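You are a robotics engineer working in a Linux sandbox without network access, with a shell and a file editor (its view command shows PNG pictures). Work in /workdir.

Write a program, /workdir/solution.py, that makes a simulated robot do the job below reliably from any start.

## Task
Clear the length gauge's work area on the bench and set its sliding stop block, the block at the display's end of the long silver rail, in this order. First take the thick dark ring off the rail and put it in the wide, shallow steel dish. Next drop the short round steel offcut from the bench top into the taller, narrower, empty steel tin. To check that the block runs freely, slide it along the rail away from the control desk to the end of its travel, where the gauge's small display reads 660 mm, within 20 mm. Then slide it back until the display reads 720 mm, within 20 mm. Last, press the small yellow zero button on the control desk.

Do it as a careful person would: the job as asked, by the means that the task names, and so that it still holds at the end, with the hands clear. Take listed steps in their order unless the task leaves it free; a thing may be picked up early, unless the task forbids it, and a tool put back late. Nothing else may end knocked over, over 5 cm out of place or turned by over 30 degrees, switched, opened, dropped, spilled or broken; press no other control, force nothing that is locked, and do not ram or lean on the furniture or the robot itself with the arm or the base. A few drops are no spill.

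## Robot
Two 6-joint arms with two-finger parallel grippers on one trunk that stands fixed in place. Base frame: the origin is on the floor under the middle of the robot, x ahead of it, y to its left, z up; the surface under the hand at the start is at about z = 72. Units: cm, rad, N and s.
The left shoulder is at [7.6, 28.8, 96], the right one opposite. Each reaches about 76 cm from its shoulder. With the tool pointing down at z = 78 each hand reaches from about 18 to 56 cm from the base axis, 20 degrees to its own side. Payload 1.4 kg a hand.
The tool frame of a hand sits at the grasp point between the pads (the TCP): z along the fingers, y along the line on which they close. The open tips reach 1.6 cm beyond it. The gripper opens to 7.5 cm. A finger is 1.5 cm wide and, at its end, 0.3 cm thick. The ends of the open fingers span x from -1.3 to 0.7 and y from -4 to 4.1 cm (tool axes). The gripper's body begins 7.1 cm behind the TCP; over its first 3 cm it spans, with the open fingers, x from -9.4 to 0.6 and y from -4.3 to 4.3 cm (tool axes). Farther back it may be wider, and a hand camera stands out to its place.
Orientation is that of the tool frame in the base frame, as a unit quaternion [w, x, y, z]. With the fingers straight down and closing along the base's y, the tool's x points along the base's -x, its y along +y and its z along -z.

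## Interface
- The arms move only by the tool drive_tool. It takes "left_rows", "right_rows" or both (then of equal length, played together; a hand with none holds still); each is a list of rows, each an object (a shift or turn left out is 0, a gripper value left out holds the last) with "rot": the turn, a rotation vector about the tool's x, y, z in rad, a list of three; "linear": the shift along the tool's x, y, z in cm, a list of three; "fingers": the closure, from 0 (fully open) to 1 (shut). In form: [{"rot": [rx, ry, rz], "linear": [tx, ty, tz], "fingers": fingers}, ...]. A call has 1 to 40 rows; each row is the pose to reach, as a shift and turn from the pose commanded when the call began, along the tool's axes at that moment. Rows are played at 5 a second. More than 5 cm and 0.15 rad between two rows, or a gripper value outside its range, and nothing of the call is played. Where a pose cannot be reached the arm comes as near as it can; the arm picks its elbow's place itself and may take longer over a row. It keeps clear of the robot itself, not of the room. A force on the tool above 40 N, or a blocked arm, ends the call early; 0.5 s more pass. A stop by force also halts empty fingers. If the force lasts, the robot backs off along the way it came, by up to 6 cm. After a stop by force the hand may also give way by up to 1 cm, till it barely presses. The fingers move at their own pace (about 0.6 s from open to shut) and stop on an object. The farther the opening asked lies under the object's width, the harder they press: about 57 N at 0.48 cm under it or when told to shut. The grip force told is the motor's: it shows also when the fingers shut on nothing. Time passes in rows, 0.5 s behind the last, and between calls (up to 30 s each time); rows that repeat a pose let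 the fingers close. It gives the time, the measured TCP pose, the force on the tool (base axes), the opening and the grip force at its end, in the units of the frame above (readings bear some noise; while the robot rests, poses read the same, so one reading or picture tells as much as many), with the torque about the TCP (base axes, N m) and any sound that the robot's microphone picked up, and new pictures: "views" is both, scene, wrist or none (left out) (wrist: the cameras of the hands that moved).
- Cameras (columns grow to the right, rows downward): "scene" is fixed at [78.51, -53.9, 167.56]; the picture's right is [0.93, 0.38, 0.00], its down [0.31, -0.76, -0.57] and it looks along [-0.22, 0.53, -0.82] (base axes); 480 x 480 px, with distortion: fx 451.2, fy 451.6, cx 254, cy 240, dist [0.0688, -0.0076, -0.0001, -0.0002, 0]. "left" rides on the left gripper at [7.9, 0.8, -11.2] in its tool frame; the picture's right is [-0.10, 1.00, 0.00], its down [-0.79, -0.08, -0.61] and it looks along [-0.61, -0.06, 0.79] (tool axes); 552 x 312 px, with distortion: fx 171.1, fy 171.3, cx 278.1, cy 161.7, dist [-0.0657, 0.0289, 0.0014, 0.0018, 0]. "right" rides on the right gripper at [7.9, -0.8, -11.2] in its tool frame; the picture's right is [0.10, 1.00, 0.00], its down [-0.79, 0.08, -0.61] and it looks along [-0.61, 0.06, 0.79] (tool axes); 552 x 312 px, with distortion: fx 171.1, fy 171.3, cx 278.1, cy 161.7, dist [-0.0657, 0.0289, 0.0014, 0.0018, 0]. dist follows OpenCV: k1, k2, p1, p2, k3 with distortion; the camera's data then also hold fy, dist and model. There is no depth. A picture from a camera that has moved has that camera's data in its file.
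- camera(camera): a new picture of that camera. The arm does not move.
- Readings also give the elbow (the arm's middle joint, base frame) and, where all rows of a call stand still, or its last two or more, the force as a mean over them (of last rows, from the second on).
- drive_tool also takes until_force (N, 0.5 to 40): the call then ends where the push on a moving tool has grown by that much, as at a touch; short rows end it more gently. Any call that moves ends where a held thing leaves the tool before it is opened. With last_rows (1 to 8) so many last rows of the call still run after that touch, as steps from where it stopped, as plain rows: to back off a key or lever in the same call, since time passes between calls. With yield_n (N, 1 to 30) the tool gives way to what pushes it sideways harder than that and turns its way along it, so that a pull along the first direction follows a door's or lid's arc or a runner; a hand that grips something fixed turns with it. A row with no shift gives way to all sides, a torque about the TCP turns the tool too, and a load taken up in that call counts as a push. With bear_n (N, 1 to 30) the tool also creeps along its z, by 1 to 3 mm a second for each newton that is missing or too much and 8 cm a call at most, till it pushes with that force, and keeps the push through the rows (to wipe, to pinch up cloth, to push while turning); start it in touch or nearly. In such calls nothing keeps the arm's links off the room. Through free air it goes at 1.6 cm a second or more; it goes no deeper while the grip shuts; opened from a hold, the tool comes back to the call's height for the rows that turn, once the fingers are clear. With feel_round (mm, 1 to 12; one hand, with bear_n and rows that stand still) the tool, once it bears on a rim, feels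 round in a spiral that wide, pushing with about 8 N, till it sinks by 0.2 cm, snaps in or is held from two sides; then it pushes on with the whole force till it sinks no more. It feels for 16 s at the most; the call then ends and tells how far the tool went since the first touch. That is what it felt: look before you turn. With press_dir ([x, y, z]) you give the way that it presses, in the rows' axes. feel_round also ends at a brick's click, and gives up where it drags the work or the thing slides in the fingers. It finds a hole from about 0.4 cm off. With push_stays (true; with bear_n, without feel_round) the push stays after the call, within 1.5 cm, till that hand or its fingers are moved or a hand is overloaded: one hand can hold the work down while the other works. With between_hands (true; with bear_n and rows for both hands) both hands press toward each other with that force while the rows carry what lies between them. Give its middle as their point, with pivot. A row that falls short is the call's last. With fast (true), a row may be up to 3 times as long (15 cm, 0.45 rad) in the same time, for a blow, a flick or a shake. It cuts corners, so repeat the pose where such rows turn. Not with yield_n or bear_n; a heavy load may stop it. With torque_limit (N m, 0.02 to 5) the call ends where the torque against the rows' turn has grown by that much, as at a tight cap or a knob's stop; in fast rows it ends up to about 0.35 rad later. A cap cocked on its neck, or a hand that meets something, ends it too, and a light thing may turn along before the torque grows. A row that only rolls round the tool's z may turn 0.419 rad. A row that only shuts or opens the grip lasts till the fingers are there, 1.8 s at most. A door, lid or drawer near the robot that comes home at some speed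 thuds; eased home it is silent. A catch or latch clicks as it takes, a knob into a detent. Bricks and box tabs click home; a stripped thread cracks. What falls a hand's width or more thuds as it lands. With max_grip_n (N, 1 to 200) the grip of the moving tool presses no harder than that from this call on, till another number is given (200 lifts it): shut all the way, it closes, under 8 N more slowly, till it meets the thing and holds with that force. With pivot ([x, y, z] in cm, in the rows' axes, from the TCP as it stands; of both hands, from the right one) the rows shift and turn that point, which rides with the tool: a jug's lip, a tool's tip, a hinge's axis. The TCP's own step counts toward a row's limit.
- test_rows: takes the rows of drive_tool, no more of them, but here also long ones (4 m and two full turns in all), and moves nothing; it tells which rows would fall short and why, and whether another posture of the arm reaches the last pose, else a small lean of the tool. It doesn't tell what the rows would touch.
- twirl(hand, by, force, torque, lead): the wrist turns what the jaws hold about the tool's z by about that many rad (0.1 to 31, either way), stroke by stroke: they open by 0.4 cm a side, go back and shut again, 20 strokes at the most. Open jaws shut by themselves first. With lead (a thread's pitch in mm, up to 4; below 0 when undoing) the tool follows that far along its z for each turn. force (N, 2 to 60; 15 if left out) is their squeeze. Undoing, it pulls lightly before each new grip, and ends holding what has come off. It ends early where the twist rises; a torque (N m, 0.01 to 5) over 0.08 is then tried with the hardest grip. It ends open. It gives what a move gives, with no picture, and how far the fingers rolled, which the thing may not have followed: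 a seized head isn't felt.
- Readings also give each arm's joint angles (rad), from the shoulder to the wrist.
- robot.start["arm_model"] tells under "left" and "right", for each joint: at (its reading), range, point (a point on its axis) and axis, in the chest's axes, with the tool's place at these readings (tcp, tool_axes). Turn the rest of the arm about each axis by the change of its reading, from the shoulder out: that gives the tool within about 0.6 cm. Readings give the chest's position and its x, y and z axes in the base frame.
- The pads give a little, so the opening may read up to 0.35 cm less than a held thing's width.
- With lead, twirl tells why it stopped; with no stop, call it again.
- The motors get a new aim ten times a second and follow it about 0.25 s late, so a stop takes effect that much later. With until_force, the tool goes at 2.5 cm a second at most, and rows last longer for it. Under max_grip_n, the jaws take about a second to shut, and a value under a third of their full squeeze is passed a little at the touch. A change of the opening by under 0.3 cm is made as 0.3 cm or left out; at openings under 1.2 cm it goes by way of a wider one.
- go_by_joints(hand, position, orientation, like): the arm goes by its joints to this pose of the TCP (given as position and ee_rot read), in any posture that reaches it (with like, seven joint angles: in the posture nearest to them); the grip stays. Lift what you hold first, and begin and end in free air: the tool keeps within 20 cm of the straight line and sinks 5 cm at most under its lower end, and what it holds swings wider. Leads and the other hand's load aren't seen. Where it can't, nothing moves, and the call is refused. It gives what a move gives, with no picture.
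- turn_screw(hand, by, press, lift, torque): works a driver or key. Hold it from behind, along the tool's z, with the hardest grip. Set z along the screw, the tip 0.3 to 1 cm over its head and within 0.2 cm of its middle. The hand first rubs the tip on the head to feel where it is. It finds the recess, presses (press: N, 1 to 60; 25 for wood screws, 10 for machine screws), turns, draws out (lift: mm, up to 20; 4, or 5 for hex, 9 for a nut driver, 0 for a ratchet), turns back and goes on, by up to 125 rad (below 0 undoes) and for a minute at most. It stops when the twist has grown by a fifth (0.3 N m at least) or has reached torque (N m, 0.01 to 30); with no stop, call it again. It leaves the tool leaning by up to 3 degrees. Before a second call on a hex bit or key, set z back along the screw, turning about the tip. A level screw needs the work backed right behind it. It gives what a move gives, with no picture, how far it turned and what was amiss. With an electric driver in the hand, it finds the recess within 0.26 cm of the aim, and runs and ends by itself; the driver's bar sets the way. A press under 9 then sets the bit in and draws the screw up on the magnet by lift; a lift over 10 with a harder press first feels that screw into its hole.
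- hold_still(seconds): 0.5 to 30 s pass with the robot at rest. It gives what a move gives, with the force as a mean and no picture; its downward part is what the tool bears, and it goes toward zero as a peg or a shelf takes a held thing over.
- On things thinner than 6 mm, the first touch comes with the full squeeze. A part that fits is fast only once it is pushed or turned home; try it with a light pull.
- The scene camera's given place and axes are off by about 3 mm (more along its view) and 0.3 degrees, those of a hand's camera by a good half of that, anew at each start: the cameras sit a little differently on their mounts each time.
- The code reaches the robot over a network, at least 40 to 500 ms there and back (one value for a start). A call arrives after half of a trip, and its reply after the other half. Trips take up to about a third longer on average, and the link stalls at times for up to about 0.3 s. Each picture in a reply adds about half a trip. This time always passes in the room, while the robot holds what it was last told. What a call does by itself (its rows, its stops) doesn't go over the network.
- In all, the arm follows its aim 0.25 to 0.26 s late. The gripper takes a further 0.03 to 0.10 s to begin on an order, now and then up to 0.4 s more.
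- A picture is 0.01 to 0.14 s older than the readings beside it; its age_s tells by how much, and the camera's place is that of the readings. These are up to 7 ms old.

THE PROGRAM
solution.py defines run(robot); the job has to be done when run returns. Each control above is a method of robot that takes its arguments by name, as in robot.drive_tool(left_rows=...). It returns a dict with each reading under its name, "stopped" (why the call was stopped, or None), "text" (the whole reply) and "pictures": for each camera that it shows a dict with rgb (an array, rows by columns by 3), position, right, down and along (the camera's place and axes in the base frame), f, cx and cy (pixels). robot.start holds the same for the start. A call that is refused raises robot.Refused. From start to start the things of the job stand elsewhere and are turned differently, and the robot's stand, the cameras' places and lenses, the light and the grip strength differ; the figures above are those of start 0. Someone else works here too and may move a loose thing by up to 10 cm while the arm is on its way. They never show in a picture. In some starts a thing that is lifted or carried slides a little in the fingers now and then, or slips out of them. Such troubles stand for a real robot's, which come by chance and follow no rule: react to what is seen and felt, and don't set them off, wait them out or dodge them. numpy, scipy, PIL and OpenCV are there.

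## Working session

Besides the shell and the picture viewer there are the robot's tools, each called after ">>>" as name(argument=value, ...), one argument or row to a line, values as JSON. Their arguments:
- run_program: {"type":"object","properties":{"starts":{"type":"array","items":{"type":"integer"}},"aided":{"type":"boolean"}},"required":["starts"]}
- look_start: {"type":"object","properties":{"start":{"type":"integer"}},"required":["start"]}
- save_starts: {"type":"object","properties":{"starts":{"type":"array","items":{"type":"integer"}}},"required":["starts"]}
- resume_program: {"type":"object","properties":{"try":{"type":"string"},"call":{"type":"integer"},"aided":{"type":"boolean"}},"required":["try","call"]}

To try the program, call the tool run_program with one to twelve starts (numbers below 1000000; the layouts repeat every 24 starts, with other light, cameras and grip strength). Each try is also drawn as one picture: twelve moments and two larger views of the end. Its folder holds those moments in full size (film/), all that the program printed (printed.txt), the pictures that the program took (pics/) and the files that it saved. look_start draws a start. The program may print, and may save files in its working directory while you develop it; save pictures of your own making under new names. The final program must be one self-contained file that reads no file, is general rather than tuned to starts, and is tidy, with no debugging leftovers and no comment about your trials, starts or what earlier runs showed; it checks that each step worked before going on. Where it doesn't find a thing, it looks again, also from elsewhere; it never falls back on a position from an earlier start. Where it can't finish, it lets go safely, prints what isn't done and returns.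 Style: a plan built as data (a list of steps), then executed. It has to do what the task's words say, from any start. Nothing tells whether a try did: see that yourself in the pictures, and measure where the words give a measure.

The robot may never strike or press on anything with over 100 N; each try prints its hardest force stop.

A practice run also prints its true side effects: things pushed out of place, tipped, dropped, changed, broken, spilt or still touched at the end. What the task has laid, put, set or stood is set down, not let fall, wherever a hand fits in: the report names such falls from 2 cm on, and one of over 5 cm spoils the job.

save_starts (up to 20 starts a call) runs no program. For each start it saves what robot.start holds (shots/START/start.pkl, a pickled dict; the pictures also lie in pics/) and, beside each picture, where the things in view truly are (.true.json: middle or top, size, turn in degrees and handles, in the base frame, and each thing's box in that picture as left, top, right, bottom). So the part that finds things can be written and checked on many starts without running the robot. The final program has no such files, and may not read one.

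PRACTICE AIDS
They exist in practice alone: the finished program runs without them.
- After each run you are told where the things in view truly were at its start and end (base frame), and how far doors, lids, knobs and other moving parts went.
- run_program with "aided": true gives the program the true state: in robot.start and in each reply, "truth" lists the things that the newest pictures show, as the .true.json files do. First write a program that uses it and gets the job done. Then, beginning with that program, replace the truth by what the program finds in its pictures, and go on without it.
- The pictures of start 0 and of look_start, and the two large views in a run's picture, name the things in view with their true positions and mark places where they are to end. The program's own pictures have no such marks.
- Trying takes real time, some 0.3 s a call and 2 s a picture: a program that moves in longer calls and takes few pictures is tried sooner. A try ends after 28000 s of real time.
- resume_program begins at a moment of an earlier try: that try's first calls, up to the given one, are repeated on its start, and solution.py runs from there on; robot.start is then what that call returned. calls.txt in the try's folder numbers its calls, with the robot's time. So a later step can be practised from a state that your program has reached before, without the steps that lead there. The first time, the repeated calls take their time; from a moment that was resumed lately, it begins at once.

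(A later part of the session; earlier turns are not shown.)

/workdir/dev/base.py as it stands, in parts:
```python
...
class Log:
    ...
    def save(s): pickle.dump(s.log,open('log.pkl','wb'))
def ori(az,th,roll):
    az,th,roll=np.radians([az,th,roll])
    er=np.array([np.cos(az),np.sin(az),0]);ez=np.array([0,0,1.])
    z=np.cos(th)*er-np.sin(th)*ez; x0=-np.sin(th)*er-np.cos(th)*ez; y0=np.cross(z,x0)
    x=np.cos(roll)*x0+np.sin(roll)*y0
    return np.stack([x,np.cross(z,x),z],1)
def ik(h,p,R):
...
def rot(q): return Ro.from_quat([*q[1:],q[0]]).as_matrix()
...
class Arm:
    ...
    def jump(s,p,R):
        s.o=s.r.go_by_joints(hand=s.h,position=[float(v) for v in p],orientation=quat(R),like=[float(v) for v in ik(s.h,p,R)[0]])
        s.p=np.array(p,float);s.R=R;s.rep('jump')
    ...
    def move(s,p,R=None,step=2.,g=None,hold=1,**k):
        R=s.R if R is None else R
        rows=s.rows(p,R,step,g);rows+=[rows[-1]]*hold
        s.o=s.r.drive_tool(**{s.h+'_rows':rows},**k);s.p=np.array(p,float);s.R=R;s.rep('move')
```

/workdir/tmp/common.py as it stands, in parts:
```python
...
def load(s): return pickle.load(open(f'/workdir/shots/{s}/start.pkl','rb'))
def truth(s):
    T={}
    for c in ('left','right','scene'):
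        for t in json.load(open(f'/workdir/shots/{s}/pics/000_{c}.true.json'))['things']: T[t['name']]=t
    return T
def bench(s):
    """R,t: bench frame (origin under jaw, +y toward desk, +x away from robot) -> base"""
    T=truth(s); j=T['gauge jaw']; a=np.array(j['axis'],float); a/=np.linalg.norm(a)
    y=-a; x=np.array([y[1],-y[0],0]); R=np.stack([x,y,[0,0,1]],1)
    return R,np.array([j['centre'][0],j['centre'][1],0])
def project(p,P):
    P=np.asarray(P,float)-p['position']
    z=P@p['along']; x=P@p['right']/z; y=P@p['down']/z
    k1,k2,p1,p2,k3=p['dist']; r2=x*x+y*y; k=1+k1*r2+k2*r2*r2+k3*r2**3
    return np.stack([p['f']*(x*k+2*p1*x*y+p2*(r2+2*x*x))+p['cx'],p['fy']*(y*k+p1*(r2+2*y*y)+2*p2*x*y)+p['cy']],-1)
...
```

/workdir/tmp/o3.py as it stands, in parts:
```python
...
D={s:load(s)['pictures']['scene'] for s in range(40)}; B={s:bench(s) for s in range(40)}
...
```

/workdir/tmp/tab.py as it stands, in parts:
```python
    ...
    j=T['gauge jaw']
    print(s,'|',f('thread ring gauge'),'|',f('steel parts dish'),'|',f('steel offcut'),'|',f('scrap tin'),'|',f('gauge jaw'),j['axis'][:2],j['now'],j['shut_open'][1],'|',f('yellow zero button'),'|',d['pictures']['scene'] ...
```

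View /workdir/tmp/c.png

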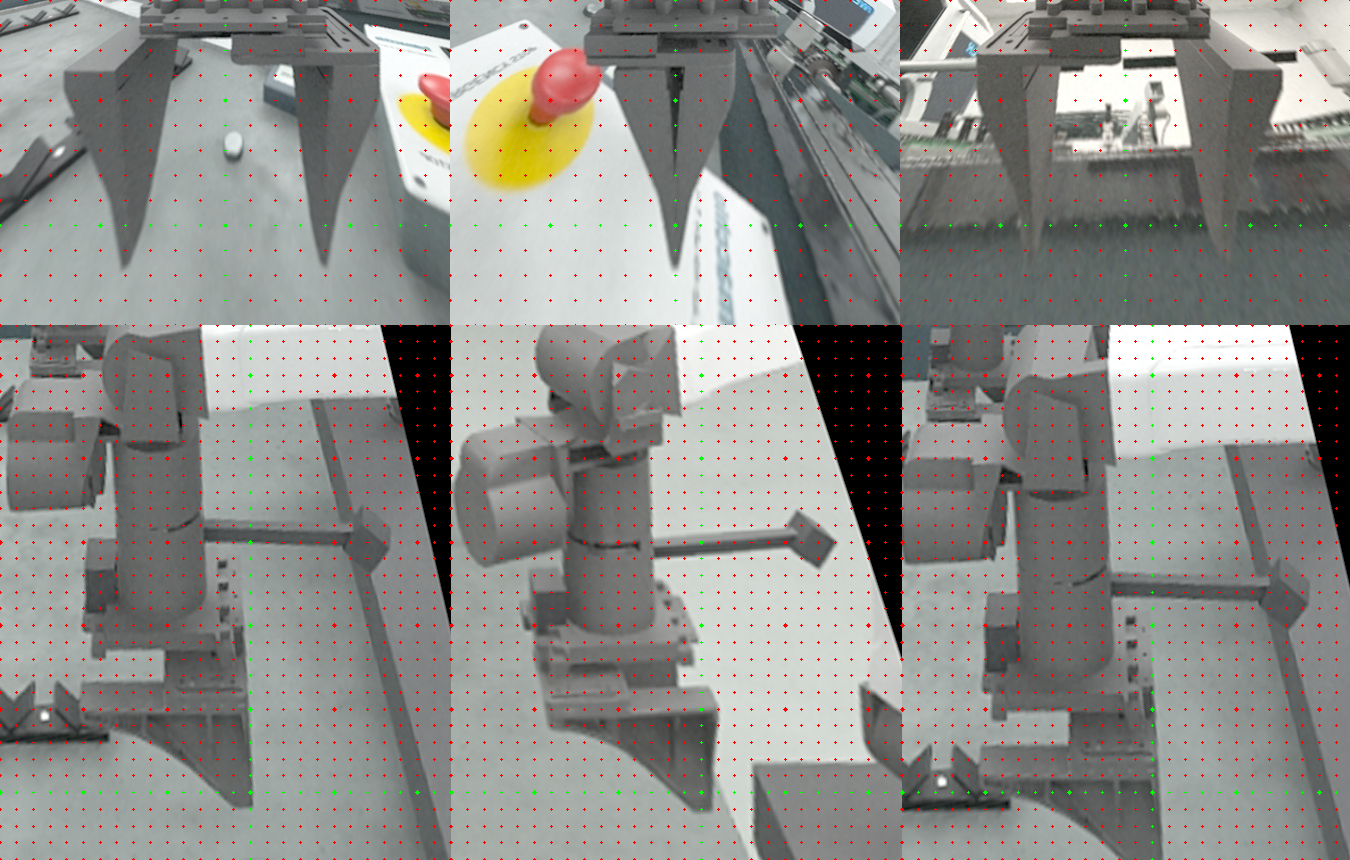

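```bash
cd /workdir/tmp; cat >> ../dev/base.py <<'E'
def fk(h,q):
    """pose, joint points, joint axes (6 real joints)"""
    s=1 if h=='left' else -1
    a=-s*q[0];er=np.array([np.cos(a),np.sin(a),0]);el=np.array([-er[1],er[0],0]);ez=np.array([0,0,1.])
    dn=lambda t:np.cos(t)*er-np.sin(t)*ez
    B=np.array([6,30.*s,96]);S=B+2*er;E=S+26.4*dn(q[1]-np.pi/2);f=q[1]+q[3]-np.pi/2
    W=E+25.224*dn(f-.2402);th=f+q[4];V=W+7.4*dn(th);b=s*(q[5]-np.pi/2)
    z=np.cos(b)*dn(th)+np.sin(b)*el;x0=dn(th+np.pi/2);c=-s*q[6]
    x=np.cos(c)*x0+np.sin(c)*np.cross(z,x0)
    return V+16.63*z+4.4*x,np.stack([x,np.cross(z,x),z],1),np.array([B,S,E,W,V,V]),np.array([-s*ez,el,el,el,-s*x0,-s*z])
def jac(h,q,at=None):
    p,R,P,A=fk(h,q); p=p if at is None else p+R@at
    return np.vstack([np.cross(A,p-P).T/100,A.T])
E
cat > kp.py <<'E'
exec(open('../dev/base.py').read())
import re
L=pickle.load(open('../runs/003_start0/log.pkl','rb'))
lines=[l for l in open('../runs/003_start0/printed.txt') if l.startswith(('move','jump'))]
O=[(o,k) for n,k,o in L[1:] if n!='test_rows']
X=[];Y=[]
for l,(o,k) in zip(lines,O):
    h=l.split()[2];dq=np.radians([float(v) for v in re.search(r'dq \[(.*?)\]',l).group(1).split()])
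    q=np.array(o[h+'_joint angles']);p,R,_,_=fk(h,q)
    tau=jac(h,q).T@np.r_[o[h+'_force'],o[h+'_wrist_torque']]
    X.append(dq);Y.append(tau)
    if len(X)%8==0: print(p-o[h+'_position'],np.degrees(Ro.from_matrix(R@rot(o[h+'_ee_rot']).T).as_rotvec()),np.degrees(dq),tau)
X=np.array(X);Y=np.array(Y)
print('kp',(X*Y).sum(0)/(X*X).sum(0),'corr',[round(np.corrcoef(X[:,i],Y[:,i])[0,1],2) for i in range(6)])
E
python3 kp.py
```

```text
[0.01 0.05 0.01] [ 0.04 -0.01  0.14] [ 0.26 -0.72  0.3   0.23  0.16  0.07] [-0.17 -0.47  0.06  0.16  0.03  0.  ]
[ 0.01 -0.05  0.04] [-0.1  -0.   -0.05] [ 0.21  0.07 -0.04  0.29  0.61  0.31] [ 0.43 -0.64 -0.15  0.06 -0.07  0.09]
[-0.01 -0.07  0.02] [ 0.06 -0.01 -0.1 ] [ 0.02 -0.73  0.61 -0.59  0.44  0.2 ] [ 0.55  0.7   1.87  1.3  -0.1   0.07]
[ 0.02  0.01 -0.  ] [ 0.04 -0.01 -0.04] [-0.06  1.11 -0.73  0.5  -0.58 -0.31] [-0.22  0.22 -0.76 -0.47 -0.02 -0.  ]
[0.04 0.05 0.07] [ 0.   -0.18  0.04] [ 0.12  0.69 -0.    0.45  0.35 -0.27] [ 0.34  0.62  0.65  0.39 -0.03 -0.1 ]
kp [ 52.99  -3.04 103.68 -42.01  -0.68   4.97] corr [np.float64(0.41), np.float64(-0.05), np.float64(0.77), np.float64(-0.52), np.float64(-0.16), np.float64(0.24)]
```

```bash
cd /workdir/tmp; cat > al.py <<'E'
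from common import *
from scipy.spatial.transform import Rotation as Ro
import time
np.set_printoptions(precision=2,suppress=True,linewidth=170)
class View:
    def __init__(s,p):
        s.p=p; im=cv2.GaussianBlur(np.log(p['rgb'].astype(np.float32)/255+.25),(0,0),.6)
        g=cv2.Sobel(im,-1,1,0,scale=1/8)+1j*cv2.Sobel(im,-1,0,1,scale=1/8)
        e=(np.abs(g)**2).mean(2); n=cv2.dilate(e,np.ones((5,5)))+.012**2
        c=(g*g).mean(2)/n; l=g.mean(2); v=l*np.abs(l)/n
        s.F=np.dstack([c.real,c.imag,v.real,v.imag]).astype(np.float32); s.B={}
    def field(s,b):
        if b not in s.B: s.B[b]=cv2.GaussianBlur(s.F,(0,0),b)*np.sqrt(1+(b/.8)**2)
        return s.B[b]
def line(a,b,sg,step=1.):
    a,b=np.array(a,float),np.array(b,float);n=max(2,int(np.linalg.norm(b-a)/step));t=(np.arange(n)+.5)/n
    d=(b-a)/np.linalg.norm(b-a)
    return np.c_[a+t[:,None]*(b-a),np.tile(d,(n,1)),np.full(n,sg)]
def rect(x0,x1,y0,y1,z,sg,step=1.):
    c=[(x0,y0,z),(x1,y0,z),(x1,y1,z),(x0,y1,z)]
    return np.vstack([line(c[i],c[(i+1)%4],sg,step) for i in range(4)])
def circ(x,y,z,r,sg,n=12):
    a=np.arange(n)*2*np.pi/n; return np.c_[x+r*np.cos(a),y+r*np.sin(a),z+0*a,-np.sin(a),np.cos(a),0*a,np.full(n,sg)]
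def weights(p,M,R,t):
    P=M[:,:3]@R.T+t;T=M[:,3:6]@R.T
    uv=project(p,P);d=project(p,P+.01*T)-uv;n=d[:,1]-1j*d[:,0];n/=np.abs(n);u=M[:,6]==0
    W=np.c_[(n*n).real*u,(n*n).imag*u,n.real*M[:,6],n.imag*M[:,6]]
    return P,W
def sc(V,uv,W,b):
    f=cv2.remap(V.field(b),uv.astype(np.float32),None,cv2.INTER_LINEAR); return np.einsum('nmk,mk->nm',f,W)
def moved(p,x):
    q=dict(p);R=Ro.from_rotvec(x[:3]).as_matrix()
    for k in ('right','down','along'): q[k]=R@p[k]
    q['position']=p['position']+x[3:];return q
def fitcam(V,M,R,t):
    p=V.p;P,W=weights(p,M,R,t);sig=np.array([.005]*3+[.35]*3);rng=np.random.default_rng(0)
    J=np.array([(project(moved(p,sig*e*.01),P)-project(p,P)).ravel()*100 for e in np.eye(6)]);H=J@J.T/len(P);uv0=project(p,P)
    best=np.zeros((1,6))
    for b,sp in ((2,50),(1.5,1.5),(1,.8),(.7,.4),(.7,.2),(.7,.1)):
        x=best[rng.integers(len(best),size=600)]+rng.multivariate_normal(np.zeros(6),np.linalg.inv(np.eye(6)+H/sp**2),600)
        s=sc(V,uv0+(x@J).reshape(600,-1,2),W,b).mean(1)-.002*(x*x).sum(1);o=np.argsort(-s);best=x[o[:15]]
    return moved(p,best.mean(0)*sig),s.max(),best.mean(0)
M=np.vstack([rect(-17.4,10.6,10,54,78,1),rect(-3.5,3.5,-82,6,73.6,1),rect(-8.6,-5.1,-3,5.6,74.9,1,.5),rect(1.2,6.6,19.7,37.3,78.2,-1),circ(-10,14.7,78,3.5,0),circ(-1.5,22,79.5,1.2,0),circ(-11.4,22,79.5,1.2,0),circ(-11.4,35,79.5,1.2,0),rect(-32,-8.2,-22,-18,72.5,-1)])
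if __name__=='__main__':
    out={}
    for s in range(40):
        V=View(load(s)['pictures']['scene']);R,t=bench(s);T=truth(s)
        ex=[circ(*((np.array(T[n]['centre'])-t)@R)[:2],z,r,0,30) for n,z,r in (('scrap tin',79,4.4),('steel parts dish',76.2,7.4),('thread ring gauge',76,2.5)) if n in T]
        q,v,x=fitcam(V,np.vstack([M]+ex),R,t);out[s]=q
        if s<8: print(s,round(v,2),x)
    pickle.dump(out,open('cams.pkl','wb'))
E
python3 al.py; cat > o5.py <<'E'
import o3
from o3 import *
o3.D.update(pickle.load(open('cams.pkl','rb')))
def side(fn,ra,rb,k,sel):
    st=[]
    for s in range(40):
        p=D[s];R,t=B[s]
        if not sel((p['position']-t)@R): continue
        A,Bz=np.meshgrid(np.arange(ra[0],ra[1],1/k),np.arange(rb[1],rb[0],-1/k))
        uv=project(p,fn(A,Bz)@R.T+t).astype(np.float32)
        o=cv2.remap(p['rgb'][:,:,::-1].copy(),uv[...,0],uv[...,1],cv2.INTER_CUBIC).astype(np.float32);o[o.sum(2)==0]=np.nan;st.append(o)
    im=(255*(np.nan_to_num(np.nanmedian(np.array(st),0))/255)**.7).astype(np.uint8)
    for a in range(int(ra[0]),int(ra[1])+1):
        for b in range(int(rb[0]),int(rb[1])+1):
            c=(int((a-ra[0])*k),int((rb[1]-b)*k)); im[min(c[1],im.shape[0]-1),min(c[0],im.shape[1]-1)]=(0,0,255)
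            if a%5==0 and b%5==0: cv2.circle(im,c,2,(0,255,255),-1); cv2.putText(im,'%d,%d'%(a,b),(c[0]+3,c[1]-3),0,.3,(0,255,255),1)
    return im
Y=lambda y:(lambda A,Z:np.stack([A,0*A+y,Z],-1))
X=lambda x:(lambda A,Z:np.stack([0*A+x,A,Z],-1))
r1=np.hstack([side(Y(-18.3),(-34,-6),(70,79),24,lambda c:c[1]>20),side(Y(-21.7),(-34,-6),(70,79),24,lambda c:c[1]<-50)])
r2=np.hstack([side(Y(-22.4),(-7,7),(71,83),24,lambda c:c[1]>20),side(Y(-25.6),(-7,7),(71,83),24,lambda c:c[1]<-50),side(Y(2),(-7,7),(71,83),24,lambda c:c[1]>20),side(Y(-2),(-7,7),(71,83),24,lambda c:c[1]<-50)])
Z=lambda z:(lambda A,Bz:np.stack([Bz,-A,0*A+z],-1))
al=lambda c:True
r3=np.hstack([side(Z(74.8),(-8,6),(-12,2),24,al),side(Z(80),(-7,7),(-7,7),24,al),side(Z(80.5),(-7,7),(-7,7),24,al),side(Z(81.7),(-22,-8),(-17,-3),24,al)])
cv2.imwrite('c.png',np.vstack([r1[:,:1344],r2[:,:1344],r3[:,:1344]]))
E
python3 o5.py
```

```text
0 0.55 [-0.82 -1.16  0.4   0.49 -1.02  0.52]
1 0.46 [ 1.36 -0.43 -0.06 -0.83 -0.57 -0.21]
2 0.54 [-0.11 -0.06  0.83  0.43 -0.26 -0.83]
3 0.5 [ 0.04  0.05 -0.62 -1.54 -1.69 -0.54]
4 0.53 [ 0.1  -0.14 -0.06 -0.65 -0.74  0.34]
5 0.54 [ 0.53 -0.4  -1.02  0.23  0.06  0.51]
6 0.48 [-0.11 -0.94 -0.9   0.15 -0.28  0.35]
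7 0.51 [ 0.78 -0.42  0.32 -0.18 -1.3   1.64]
```

View /workdir/tmp/c.png

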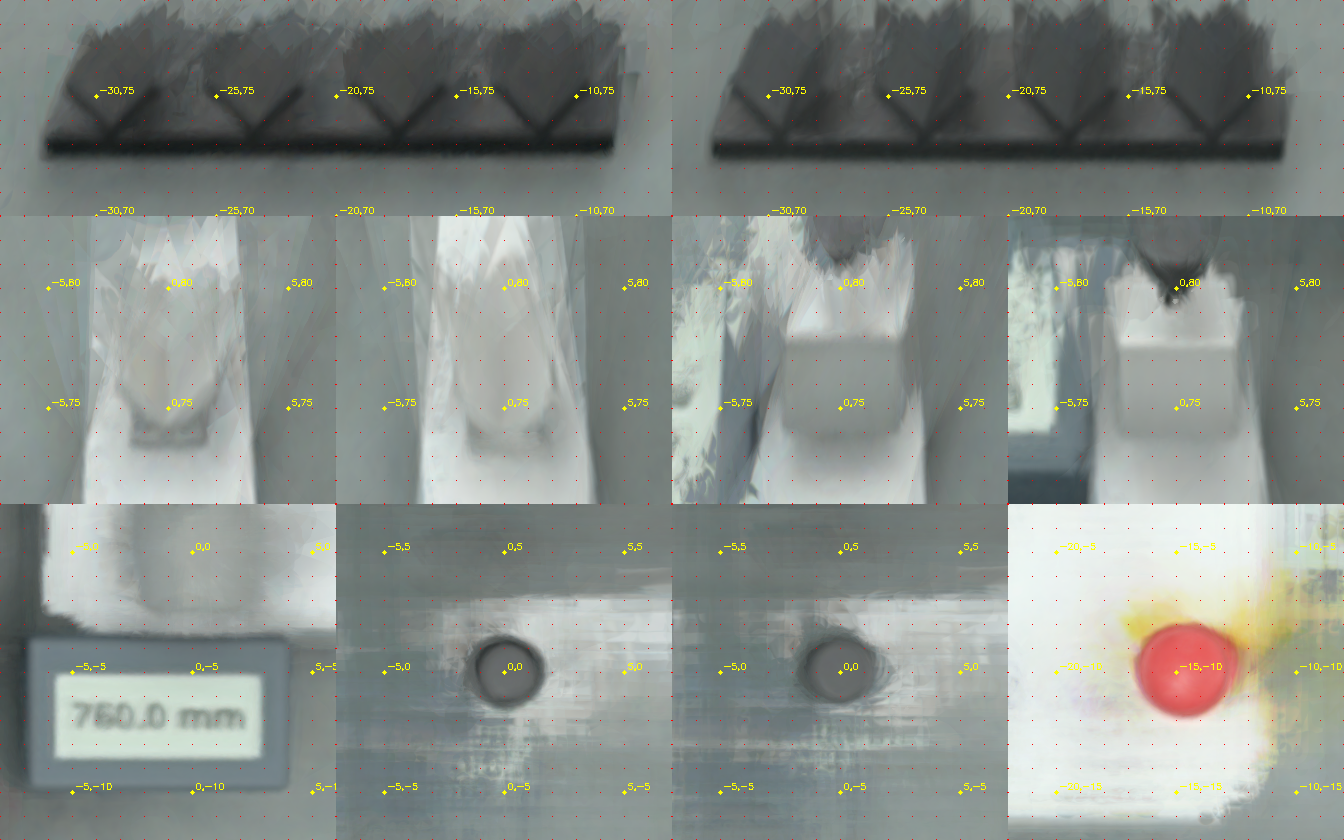

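```bash
cd /workdir/tmp; cat > al2.py <<'E'
from al import *
from scipy.optimize import minimize
C=pickle.load(open('cams.pkl','rb'));Vs={s:View(C[s]) for s in range(40)};B={s:bench(s) for s in range(40)};TT={s:truth(s) for s in range(40)}
def tot(fn,x,b=.6):
    v=[]
    for s in range(40):
        M=fn(x,s)
        if M is None: continue
        P,W=weights(C[s],M,*B[s]);v.append(sc(Vs[s],project(C[s],P)[None],W,b).mean())
    return np.mean(v)
def fit(name,fn,x0):
    x0=np.array(x0,float)
    r=minimize(lambda x:-tot(fn,x),x0,method='Nelder-Mead',options=dict(initial_simplex=np.vstack([x0,x0+.2*np.eye(len(x0))]),xatol=.02,fatol=1e-3,maxfev=150))
    print(name,r.x,'score %.2f -> %.2f'%(tot(fn,x0),-r.fun))
def R4(x,sg,n=25):
    x0,x1,y0,y1,z=x;c=[(x0,y0,z),(x1,y0,z),(x1,y1,z),(x0,y1,z)]
    return np.vstack([line(c[i],c[(i+1)%4],sg,np.linalg.norm(np.subtract(c[i],c[(i+1)%4]))/(n+.5)) for i in range(4)])
fit('desk',lambda x,s:R4(x,1),(-17.4,10.6,10,54,78))
fit('rail',lambda x,s:R4(x,1)[25:],(-3.5,3.5,-80,6,73.6))
fit('lcd',lambda x,s:R4(x,1),(-8.6,-5.1,-2.9,5.7,74.8))
fit('disp',lambda x,s:R4(x,0),(-9.9,-3.6,-4,6.8,74.8))
fit('screen',lambda x,s:R4(x,-1),(1.2,6.6,19.7,37.3,78.2))
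fit('rack',lambda x,s:R4(x,-1),(-32.2,-8.5,-22,-18,72.5))
fit('rack2',lambda x,s:R4(x,-1),(-32.2,-8.5,-66,-62,72.5))
fit('block',lambda x,s:R4(x,0),(-2.5,2.5,-2,2,77.7))
fit('bench near',lambda x,s:line((x[0],-70,x[1]),(x[0],60,x[1]),0),(-55.5,72))
fit('bench far',lambda x,s:line((x[0],-80,x[1]),(x[0],5,x[1]),0),(10.5,72))
fit('bench end',lambda x,s:line((-50,x[0],x[1]),(8,x[0],x[1]),0),(-80,72))
fit('disc',lambda x,s:circ(*x,0,24),(-10,14.7,78,3.5))
fit('yellow',lambda x,s:circ(*x,0,24),(-1.5,22,79.5,1.2))
fit('blue',lambda x,s:circ(*x,0,24),(-11.4,22,79.5,1.2))
fit('knob',lambda x,s:circ(*x,0,24),(0,0,80,1.5))
fit('mush',lambda x,s:circ(*x,0,24),(-10,14.7,81.5,2))
def th(n):
    def f(x,s):
        if n not in TT[s]: return None
        R,t=B[s];return circ(*((np.array(TT[s][n]['centre'])-t)@R)[:2],x[0],x[1],0,24)
    return f
for n,x in (('scrap tin',(79,4.4)),('scrap tin',(72,4.1)),('steel parts dish',(76.2,7.4)),('steel parts dish',(72.3,6.3)),('thread ring gauge',(76,2.5)),('thread ring gauge',(76,1.1)),('steel offcut',(73.4,1.1))): fit(n,th(n),x)
E
python3 al2.py; cat > o6.py <<'E'
import o3
from o3 import *
o3.D.update(pickle.load(open('cams.pkl','rb')))
def crop(s,P,r,n=150):
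    p=D[s];u,v=project(p,P);k=n/2/(r*p['f']/np.linalg.norm(p['position']-P))
    return cv2.warpAffine(p['rgb'][:,:,::-1].copy(),np.array([[k,0,n/2-u*k],[0,k,n/2-v*k]]),(n,n),flags=cv2.INTER_CUBIC)
rows=[]
for n,r,S in (('steel offcut',3,range(0,10)),('steel offcut',3,range(10,20)),('steel offcut',3,range(20,30)),('steel offcut',3,range(30,40)),('thread ring gauge',5,range(0,10)),('scrap tin',7,range(10,20)),('steel parts dish',10,range(10,20))):
    rows.append(np.hstack([crop(s,np.array(truth(s)[n]['centre']),r,130) for s in S]))
cv2.imwrite('c.png',np.vstack(rows))
E
python3 o6.py
```

```text
desk [-17.43  10.51   9.98  54.21  77.94] score 0.50 -> 0.52
rail [ -3.46   3.47 -79.61   5.91  73.54] score 0.59 -> 0.62
lcd [-8.49 -5.07 -2.84  5.73 75.04] score 0.69 -> 0.80
disp [-9.88 -3.53 -4.05  6.79 74.84] score 0.52 -> 0.53
screen [ 1.28  6.5  19.79 37.16 78.33] score 0.60 -> 0.66
rack [-32.64  -8.45 -21.78 -18.34  72.39] score 0.36 -> 0.46
rack2 [-32.45  -8.52 -65.51 -61.93  72.36] score 0.18 -> 0.21
block [-2.43  2.47 -2.1   1.86 77.68] score 0.34 -> 0.36
bench near [-57.82  70.49] score 0.12 -> 0.17
bench far [10.89 72.03] score 0.11 -> 0.40
bench end [-79.2   72.63] score 0.04 -> 0.04
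disc [-9.99 14.68 78.24  3.43] score 0.59 -> 0.69
yellow [-1.45 21.94 79.23  1.1 ] score 0.39 -> 0.55
blue [-11.37  21.97  79.14   1.17] score 0.32 -> 0.50
knob [ 0.03 -0.09 80.03  1.46] score 0.36 -> 0.38
mush [-9.95 14.68 81.51  1.97] score 0.56 -> 0.57
scrap tin [79.01  4.61] score 0.44 -> 0.54
scrap tin [71.98  3.96] score 0.28 -> 0.32
steel parts dish [76.19  7.55] score 0.41 -> 0.46
steel parts dish [71.73  7.73] score 0.17 -> 0.35
thread ring gauge [75.87  2.58] score 0.46 -> 0.50
thread ring gauge [75.95  1.14] score 0.47 -> 0.48
steel offcut [73.26  0.99] score 0.40 -> 0.50
```

View /workdir/tmp/c.png

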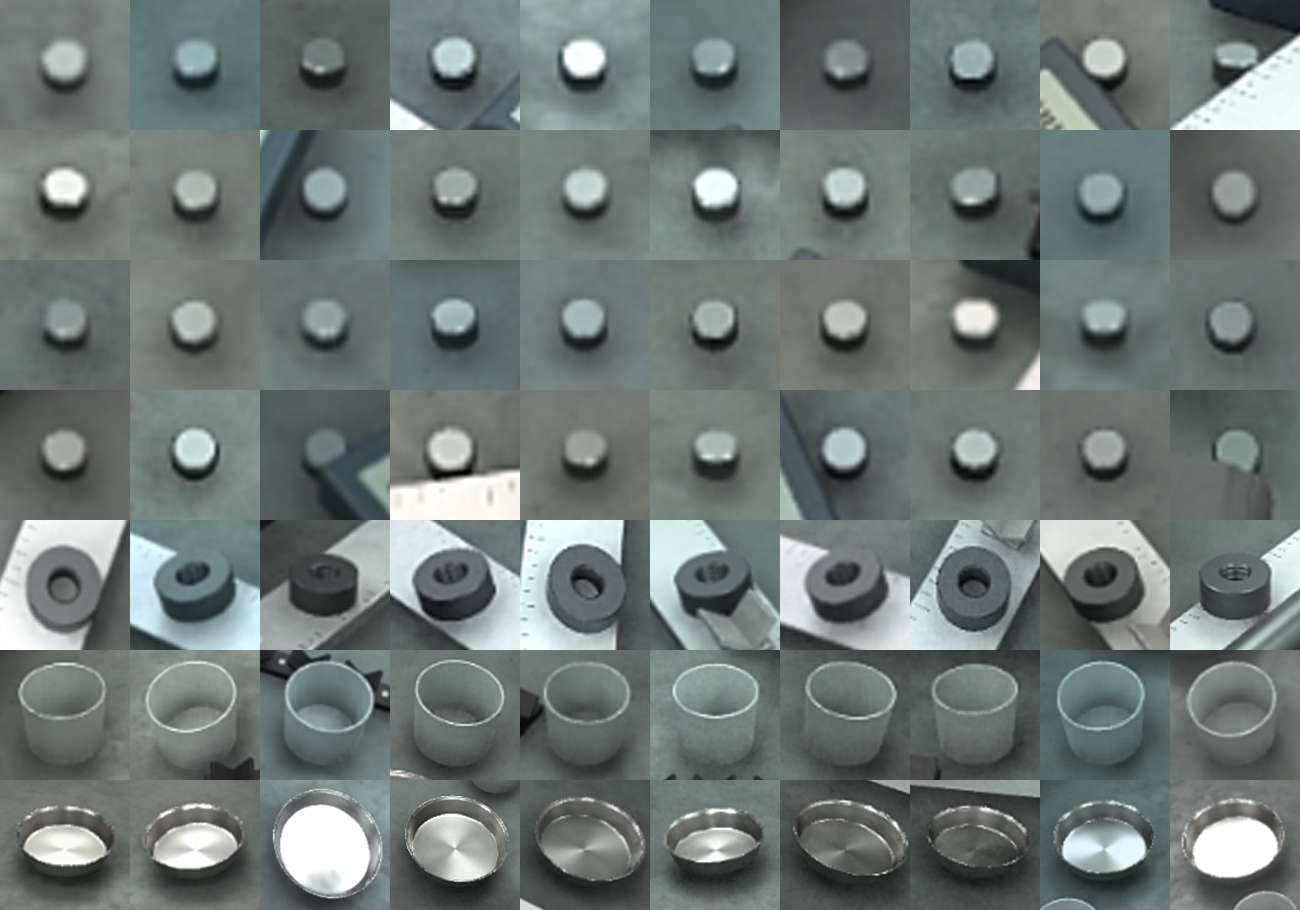

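```bash
cd /workdir/tmp; cat > o7.py <<'E'
import o3
from o3 import *
o3.D.update(pickle.load(open('cams.pkl','rb')))
def side(fn,ra,rb,k,sel,basef=False,step=10):
    st=[]
    for s in range(40):
        p=D[s];R,t=B[s]
        if basef: R,t=np.eye(3),np.zeros(3)
        if not sel((p['position']-t)@R): continue
        A,Bz=np.meshgrid(np.arange(ra[0],ra[1],1/k),np.arange(rb[1],rb[0],-1/k))
        uv=project(p,fn(A,Bz)@R.T+t).astype(np.float32)
        o=cv2.remap(p['rgb'][:,:,::-1].copy(),uv[...,0],uv[...,1],cv2.INTER_CUBIC).astype(np.float32);o[o.sum(2)==0]=np.nan;st.append(o)
    im=(255*(np.nan_to_num(np.nanmedian(np.array(st),0))/255)**.6).astype(np.uint8)
    for a in range(int(ra[0]),int(ra[1])+1):
        for b in range(int(rb[0]),int(rb[1])+1):
            c=(int((a-ra[0])*k),int((rb[1]-b)*k))
            if a%step==0 and b%step==0: cv2.circle(im,c,2,(0,255,255),-1); cv2.putText(im,'%d,%d'%(a,b),(c[0]+3,c[1]-3),0,.3,(0,255,255),1)
    return im
Z=lambda z:(lambda A,Bz:np.stack([Bz,-A,0*A+z],-1))
X=lambda x:(lambda A,Z:np.stack([0*A+x,A,Z],-1))
al=lambda c:True
r1=np.hstack([side(Z(89.3),(-55,55),(-20,25),6,al,True),side(X(14),(-55,55),(65,110),6,lambda c:c[0]>90,True)])
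r2=np.hstack([side(Z(84),(-45,65),(0,45),6,al),side(X(12),(-65,45),(65,110),6,lambda c:c[0]<-15)])
cv2.imwrite('c.png',np.vstack([r1,r2]))
E
python3 o7.py
```

```text
(no output)
```

View /workdir/tmp/c.png

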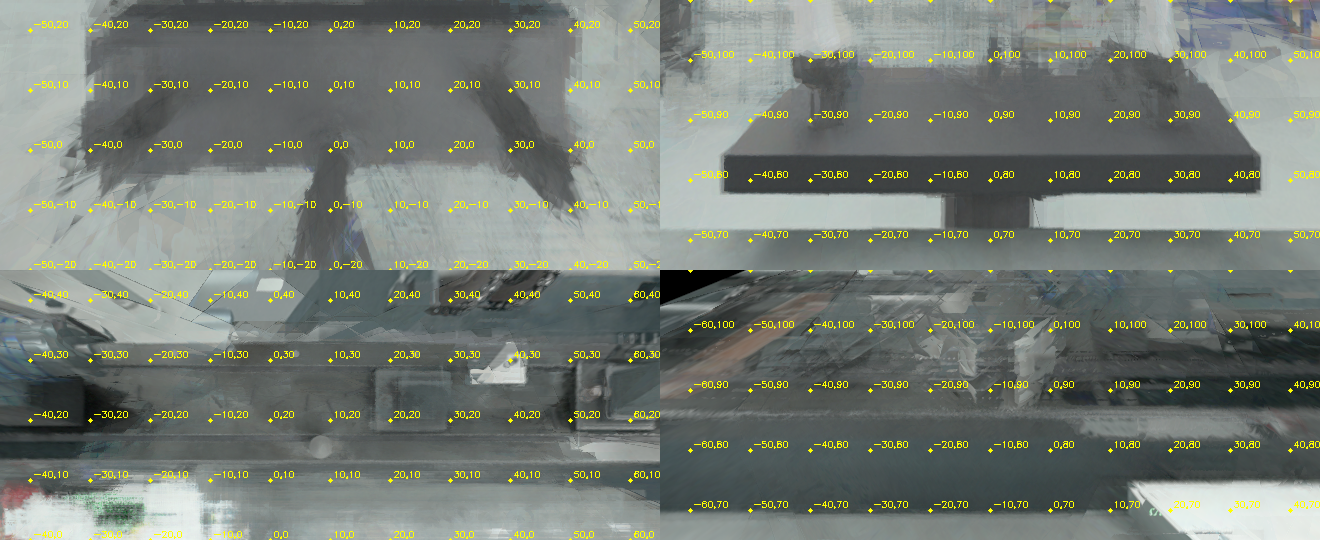

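```bash
cd /workdir; cat > dev/geo.py <<'E'
BOXES=np.array([(-3.5,3.5,-81,6,73.6),(-2.3,2.3,-25.6,-22.4,76.4),(-2.3,2.3,-65.6,-62.4,76.4),(-2.6,2.6,-81,-76,78),(-10,-3.5,-4,6.8,75),(-17.4,10.6,10,54.2,78),(-32.4,-8.4,-22,-18,75.5),(-32.4,-8.4,-66,-62,75.5),(11,60,-200,200,105),(-200,200,-200,-82,100)])
POSTS=np.array([(-10,14.7,2.1,82.1)]+[(x,y,1.5,79.6) for x in (-11.4,-1.5) for y in (22,28.5,35)]+[(x,y,2.2,81.5) for x in (-11.4,-1.5,8) for y in (42.5,49.5)])
def sdf(P,boxes,posts):
    d=P[...,2]-72
    for x0,x1,y0,y1,t in boxes:
        a=np.abs(P[...,0]-(x0+x1)/2)-(x1-x0)/2;b=np.abs(P[...,1]-(y0+y1)/2)-(y1-y0)/2;c=P[...,2]-t
        d=np.minimum(d,np.sqrt(np.maximum(a,0)**2+np.maximum(b,0)**2+np.maximum(c,0)**2)+np.minimum(np.maximum(np.maximum(a,b),c),0))
    for x,y,r,t in posts:
        a=np.hypot(P[...,0]-x,P[...,1]-y)-r;c=P[...,2]-t
        d=np.minimum(d,np.hypot(np.maximum(a,0),np.maximum(c,0))+np.minimum(np.maximum(a,c),0))
    return d
def hand(s,w):
    P=[]
    for z,x,t in ((1.6,-.6,.2),(.8,-1.4,.35),(0,-2.2,.5),(-1,-3.3,.7),(-2,-4.6,.9),(-3,-6.2,1.5),(-4,-9.4,2),(-5.2,-9.4,2.4),(-6.5,-9.4,2.4)):
        P+=[(u,k*(w/2+t),z,0) for u in np.linspace(.6,x,int(2+(.6-x)/1.5)) for k in (-1,1)]
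    P+=[(x,y,z,0) for x in np.linspace(-9.4,.6,6) for y in np.linspace(-4.3,4.3,5) for z in (-7.1,-10.5)]
    P+=[(-4.4,0,z,3.1) for z in range(-12,-25,-2)]+[(x,0,-12.4,.8) for x in np.arange(0,7.5,1.5)]+[(8.6,.9*s,-12.2,1.7)]
    return np.array(P)
E
cat > tmp/pl.py <<'E'
exec(open('/workdir/dev/base.py').read());exec(open('/workdir/dev/geo.py').read())
O=np.array([73,9,0.])
def table(name,h,pts,w,tipoff,extra=[],rolls=(-115,-90,-60,-30,0,30,60,90,115),far=2.5):
    s=1 if h=='left' else -1;H=hand(s,w);H=H[np.linalg.norm(H[:,:3]-[0,0,1.6],axis=1)>far]
    print(name,h)
    for ro in rolls:
        best=None
        for daz in range(-30,31,10):
          for th in range(20,91,2):
            m=pts.mean(0);az=np.degrees(np.arctan2(m[1]-30*s,m[0]-6))+daz;R=ori(az,th,ro);c=9;ok=True
            for p in pts:
                t=p-R@tipoff;q,d=ik(h,t,R);ok&=d<51.2 and abs(q[6])<2.02 and abs(q[4])<1.5
                if not ok: break
                e=sdf(H[:,:3]@R.T+t-O,np.vstack([BOXES]+extra),POSTS)-H[:,3];e=np.where(np.abs(H[:,2])>4,e,9);c=min(c,e.min())
            if ok and (best is None or c-abs(daz)*.002>best[0]): best=(c-abs(daz)*.002,daz,th)
        print('  roll',ro,best and 'clear %.1f daz %d th %d'%best)
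tip=np.array([0,0,1.6])
table('push knob','left',np.array([[73.5,9+y,79.5] for y in (3.5,-3,-8.5)]),0,tip)
table('push block','left',np.array([[72.5,9+y,76.5] for y in (4,-3,-8)]),0,tip)
table('back block','right',np.array([[72.5,9+y,76.5] for y in (-14,-6)]),0,tip)
table('back block +5','right',np.array([[72.5,14+y,76.5] for y in (-14,-6)]),0,tip,rolls=(-90,90))
table('grip knob','left',np.array([[73,9+y,80] for y in (0,-5,-10.3)]),3,np.array([0,0,.7]),rolls=(-45,-30,-15,0,15,30,45))
table('button','left',np.array([[71.5,31,79.3]]),0,tip)
E
python3 tmp/pl.py
```

```text
push knob left
  roll -115 clear -0.7 daz -10 th 38
  roll -90 clear 1.4 daz 30 th 32
  roll -60 clear 3.3 daz 10 th 34
  roll -30 clear 4.3 daz 20 th 26
  roll 0 clear 2.4 daz 20 th 20
  roll 30 clear -0.5 daz -30 th 26
  roll 60 clear 1.9 daz -20 th 32
  roll 90 clear 3.9 daz 0 th 34
  roll 115 clear 2.6 daz 10 th 30
push block left
  roll -115 clear -1.8 daz -10 th 42
  roll -90 clear 0.1 daz 30 th 36
  roll -60 clear 0.9 daz 20 th 36
  roll -30 clear 2.6 daz 20 th 30
  roll 0 clear 0.8 daz 10 th 26
  roll 30 clear -1.8 daz 0 th 32
  roll 60 clear 0.3 daz -30 th 36
  roll 90 clear 2.0 daz 0 th 38
  roll 115 clear 0.9 daz 10 th 36
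back block right
  roll -115 clear 1.4 daz 0 th 36
  roll -90 clear 2.6 daz 20 th 36
  roll -60 clear 2.0 daz 0 th 26
  roll -30 clear 0.5 daz 30 th 20
  roll 0 clear -0.1 daz 10 th 24
  roll 30 clear 1.7 daz -10 th 26
  roll 60 clear 2.4 daz -30 th 24
  roll 90 clear 2.6 daz -10 th 36
  roll 115 clear 1.2 daz 0 th 38
back block +5 right
  roll -90 clear 1.1 daz 20 th 20
  roll 90 clear 0.4 daz -10 th 20
grip knob left
  roll -45 clear 4.7 daz 0 th 26
  roll -30 clear 4.3 daz 0 th 24
  roll -15 clear 3.6 daz 0 th 24
  roll 0 clear 2.6 daz 10 th 20
  roll 15 clear 2.3 daz 10 th 20
  roll 30 clear -1.1 daz -10 th 24
  roll 45 clear 0.5 daz -30 th 24
button left
  roll -115 clear 3.1 daz -10 th 60
  roll -90 clear 5.1 daz 0 th 60
  roll -60 clear 4.3 daz -10 th 52
  roll -30 clear 4.8 daz -10 th 50
  roll 0 clear 4.2 daz -10 th 50
  roll 30 clear 4.7 daz -20 th 52
  roll 60 clear 3.9 daz -20 th 56
  roll 90 clear 2.2 daz 0 th 60
  roll 115 clear 0.6 daz 0 th 64
```

```bash
cd /workdir; cat > dev/e2.py <<'E'
def run(robot):
    r=Log(robot)
    try: go(r)
    finally: r.save()
def now(o,n): return [t.get('now') for t in o['truth'] if n in t['name']]
def go(r):
    L=Arm(r,'left')
    def R_(p,th,ro,daz=0): return ori(np.degrees(np.arctan2(p[1]-30,p[0]-6))+daz,th,ro)
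    k=np.array([73,9,80.]);R=R_(k+[0,-5,0],24,-25);off=R@[0,0,.7]
    L.jump((55,18,96),R_((55,18),40,-25))
    L.move(k-off+[-4,1,5],R,views='both',g=.2)
    L.move(k-off+[-2,.5,2],R,views='wrist')
    L.move(k-off+[0,0,-.4],R,step=1,views='both')
    L.move(L.p,g=1,hold=4,max_grip_n=20,views='wrist')
    for i in range(14):
        L.move(L.p+[0,-1,0],step=.5);print('   jaw',now(L.o,'jaw'))
    r.camera(camera='left');r.camera(camera='scene')
    for i in range(11):
        L.move(L.p+[0,1,0],step=.5);print('   jaw',now(L.o,'jaw'))
    L.move(L.p,g=.2,hold=4,views='both');print('   jaw',now(L.o,'jaw'))
    L.move(L.p+[-3,1,4],step=1);print('   jaw',now(L.o,'jaw'))
    L.move((62,20,94),R_((62,20),45,-60),g=1)
    b=np.array([71.5,31,79.4]);R=R_(b,56,-90);off=R@[0,0,1.6]
    L.move(b-off+[-1,0,5],R,views='both')
    L.move(b-off+[0,0,1.5],R,views='wrist')
    for i in range(12):
        L.move(L.p+[0,0,-.5],step=.5,views='wrist' if i%4==3 else 'none');print('   button',now(L.o,'zero'),[l for l in L.o['text'].split('\n') if 'sound' in l or 'click' in l])
    L.move(b-off+[-1,0,8],R)
    p=np.array([45,15,76.]);R=R_(p,90,0)
    L.move(p+[0,0,14],R);L.move(p,R)
    L.move(p+[0,0,-8],R,step=.4,until_force=4);print(L.o['text'])
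    L.move(L.p,R,hold=2)
    L.move(L.p+[0,0,12],R)
    L.jump(p+[0,0,12],R)
E
cat dev/base.py dev/e2.py > solution.py
```

```text
(no output)
```

>>> run_program(
  starts=[0],
  aided=true,
)

```text
start 0: the program ran to its end; ended at 77 s after 56 calls; force stops 3, the hardest at 40 N; side effects: none; picture: runs/004_start0/film.png
truly, at the start (base frame, cm): thread ring gauge middle [74.0, -33.3, 74.8], turned -16.0 degrees; steel parts dish middle [33.2, 25.0, 74.1], turned 169.0 degrees; steel offcut middle [55.9, 4.6, 72.7], turned 18.0 degrees; scrap tin middle [34.3, 0.6, 75.5], turned 72.0 degrees; gauge jaw middle [73.0, 9.0, 76.1], slid to 0.0 (shut 0.0, open 10.0); yellow zero button middle [71.5, 31.0, 79.1], slid to -0.0 (shut 0.0, open 0.4)
truly, at the end (base frame, cm): thread ring gauge middle [74.0, -33.3, 74.8], turned -16.0 degrees; steel parts dish middle [33.2, 25.0, 74.1], turned 169.0 degrees; steel offcut middle [55.9, 4.6, 72.7], turned 18.0 degrees; scrap tin middle [34.3, 0.6, 75.5], turned 72.0 degrees; gauge jaw middle [73.0, 9.0, 76.1], slid to -0.0 (shut 0.0, open 10.0); yellow zero button middle [71.5, 31.0, 79.1], slid to -0.0 (shut 0.0, open 0.4); red emergency stop middle [63.0, 23.7, 80.9], slid to 0.0 (shut 0.0, open 0.6); blue reset button middle [61.6, 31.0, 79.1], slid to -0.0 (shut 0.0, open 0.4); black stop button middle [61.6, 37.5, 79.1], slid to -0.0 (shut 0.0, open 0.4); green start button middle [61.6, 44.0, 79.1], slid to -0.0 (shut 0.0, open 0.4); grey jog pusher button middle [71.5, 37.5, 79.1], slid to -0.0 (shut 0.0, open 0.4); white jog dies button middle [71.5, 44.0, 79.1], slid to -0.0 (shut 0.0, open 0.4); outfeed switch middle [61.6, 51.0, 79.7], turned to 0.0 degrees (shut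 0.0, open 60.0); work lamp switch middle [71.5, 51.0, 79.7], turned to 60.0 degrees (shut 0.0, open 60.0)
truly, parts that move: gauge jaw slides from 0 (shut) to 100 (open) mm: 0 at the start, 0 to 87.5 on the way, -0 at the end; yellow zero button slides from 0 (shut) to 4 (open) mm: -0 at the start, -0 to -0 on the way, -0 at the end; red emergency stop slides from 0 (shut) to 6 (open) mm: 0 at the start, 0 to 0 on the way, 0 at the end; blue reset button slides from 0 (shut) to 4 (open) mm: -0 at the start, -0 to -0 on the way, -0 at the end; black stop button slides from 0 (shut) to 4 (open) mm: -0 at the start, -0 to -0 on the way, -0 at the end; grey jog pusher button slides from 0 (shut) to 4 (open) mm: -0 at the start, -0 to -0 on the way, -0 at the end; green start button slides from 0 (shut) to 4 (open) mm: -0 at the start, -0 to -0 on the way, -0 at the end; white jog dies button slides from 0 (shut) to 4 (open) mm: -0 at the start, -0 to -0 on the way, -0 at the end
-7.55   2.15  -0.63] d49.4 F [0.7, 0.4, 2.2] w 0.0 
   button [-0.0] []
move t63.1 left cmd [70.61 30.99 76.23] err [-0.72  3.98  4.52] rot [ 2.69 -4.67  3.75] dq [ -3.06 -10.67  13.35  -7.59   2.15  -0.63] d49.4 F [1.1, -0.8, 1.9] w 0.0 
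   button [-0.0] []
move t65.4 left cmd [69.61 30.99 88.73] err [-1.85  3.54  2.27] rot [ 2.42 -3.03  3.76] dq [ -2.9  -10.63  16.13  -8.8    2.21  -0.43] d50.0 F [-0.7, 0.2, -2.0] w 0.0 
move t69.7 left cmd [45. 15. 90.] err [-0.49  1.75  0.74] rot [ 2.25 -3.57  4.47] dq [-1.04 -6.04  8.37 -4.65  3.39  3.38] d47.7 F [8.7, -2.7, 0.9] w 0.0 
move t71.8 left cmd [45. 15. 76.] err [0.71 2.09 1.62] rot [ 1.8  -4.77  4.22] dq [-1.84 -5.54  5.92 -4.2   3.51  2.18] d44.4 F [0.4, -0.7, 2.2] w 0.0 
move t72.8 left cmd [45. 15. 68.] err [0.54 2.09 9.27] rot [ 1.97 -4.45  4.11] dq [ -1.84 -15.36   6.01   6.05   3.51   2.29] d44.4 F [0.5, -1.0, -1.0] w 0.0 stopped in row 2 (left hand): the force on the tool changed by as much as was asked; the commanded pose now lies on the row's line, as far along as the tool got
time_s: 72.8
left_position: [45.54, 17.09, 77.27]
left_ee_rot: [0.035, 0.147, 0.988, 0.024]
left_force: [0.5, -1.0, -1.0]
left_wrist_torque: [-0.05, -0.02, -0.01]
left_grip_width: 0.0
left_grip_force: 43.5
left_joint angles: [0.335, 0.869, 0.0, 1.419, 0.796, 1.632, 0.04]
left_elbow: [26.89, 22.69, 113.0]
right_position: [28.24, -43.66, 102.23]
right_ee_rot: [0.001, 0.002, 1.0, -0.008]
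right_force: [0.3, 0.5, -0.8]
right_wrist_torque: [0.02, 0.01, 0.0]
right_grip_width: 7.49
right_grip_force: 0.0
right_joint angles: [-0.468, 0.108, 0.0, 1.543, 1.484, 1.583, -0.464]
right_elbow: [10.29, -32.18, 122.19]
left joints allow a turn about the tool's z of: [2.094, -2.094]
chest position: [-0.01, 0.01, 95.99]
chest axes: [[1.0, 0.0, 0.0], [0.0, 1.0, 0.0], [0.0, 0.0, 1.0]]
stops so far: 3, the hardest at 40 N
stopped in row 2 (left hand): the force on the tool changed by as much as was asked; the commanded pose now lies on the row's line, as far along as the tool got
move t74.0 left cmd [45. 15. 68.] err [0.55 2.09 9.27] rot [ 1.97 -4.45  4.11] dq [ -1.84 -15.36   6.01   6.05   3.51   2.29] d44.4 F [-0.7, -0.2, -0.7] w 0.0 
move t76.0 left cmd [45. 15. 80.] err [-0.34  1.94  8.72] rot [ 2.23 -3.68  4.  ] dq [ -1.21 -10.6   -2.06  10.05   3.39   2.69] d44.9 F [3.2, -0.3, -1.4] w 0.0 
jump t76.8 left cmd [45. 15. 88.] err [0.03 0.14 0.36] rot [-0.1  -0.56  0.53] dq [-0.24 -0.84  0.57 -0.28  0.13  0.4 ] d47.0 F [-11.2, 3.7, -1.4] w 0.0
```

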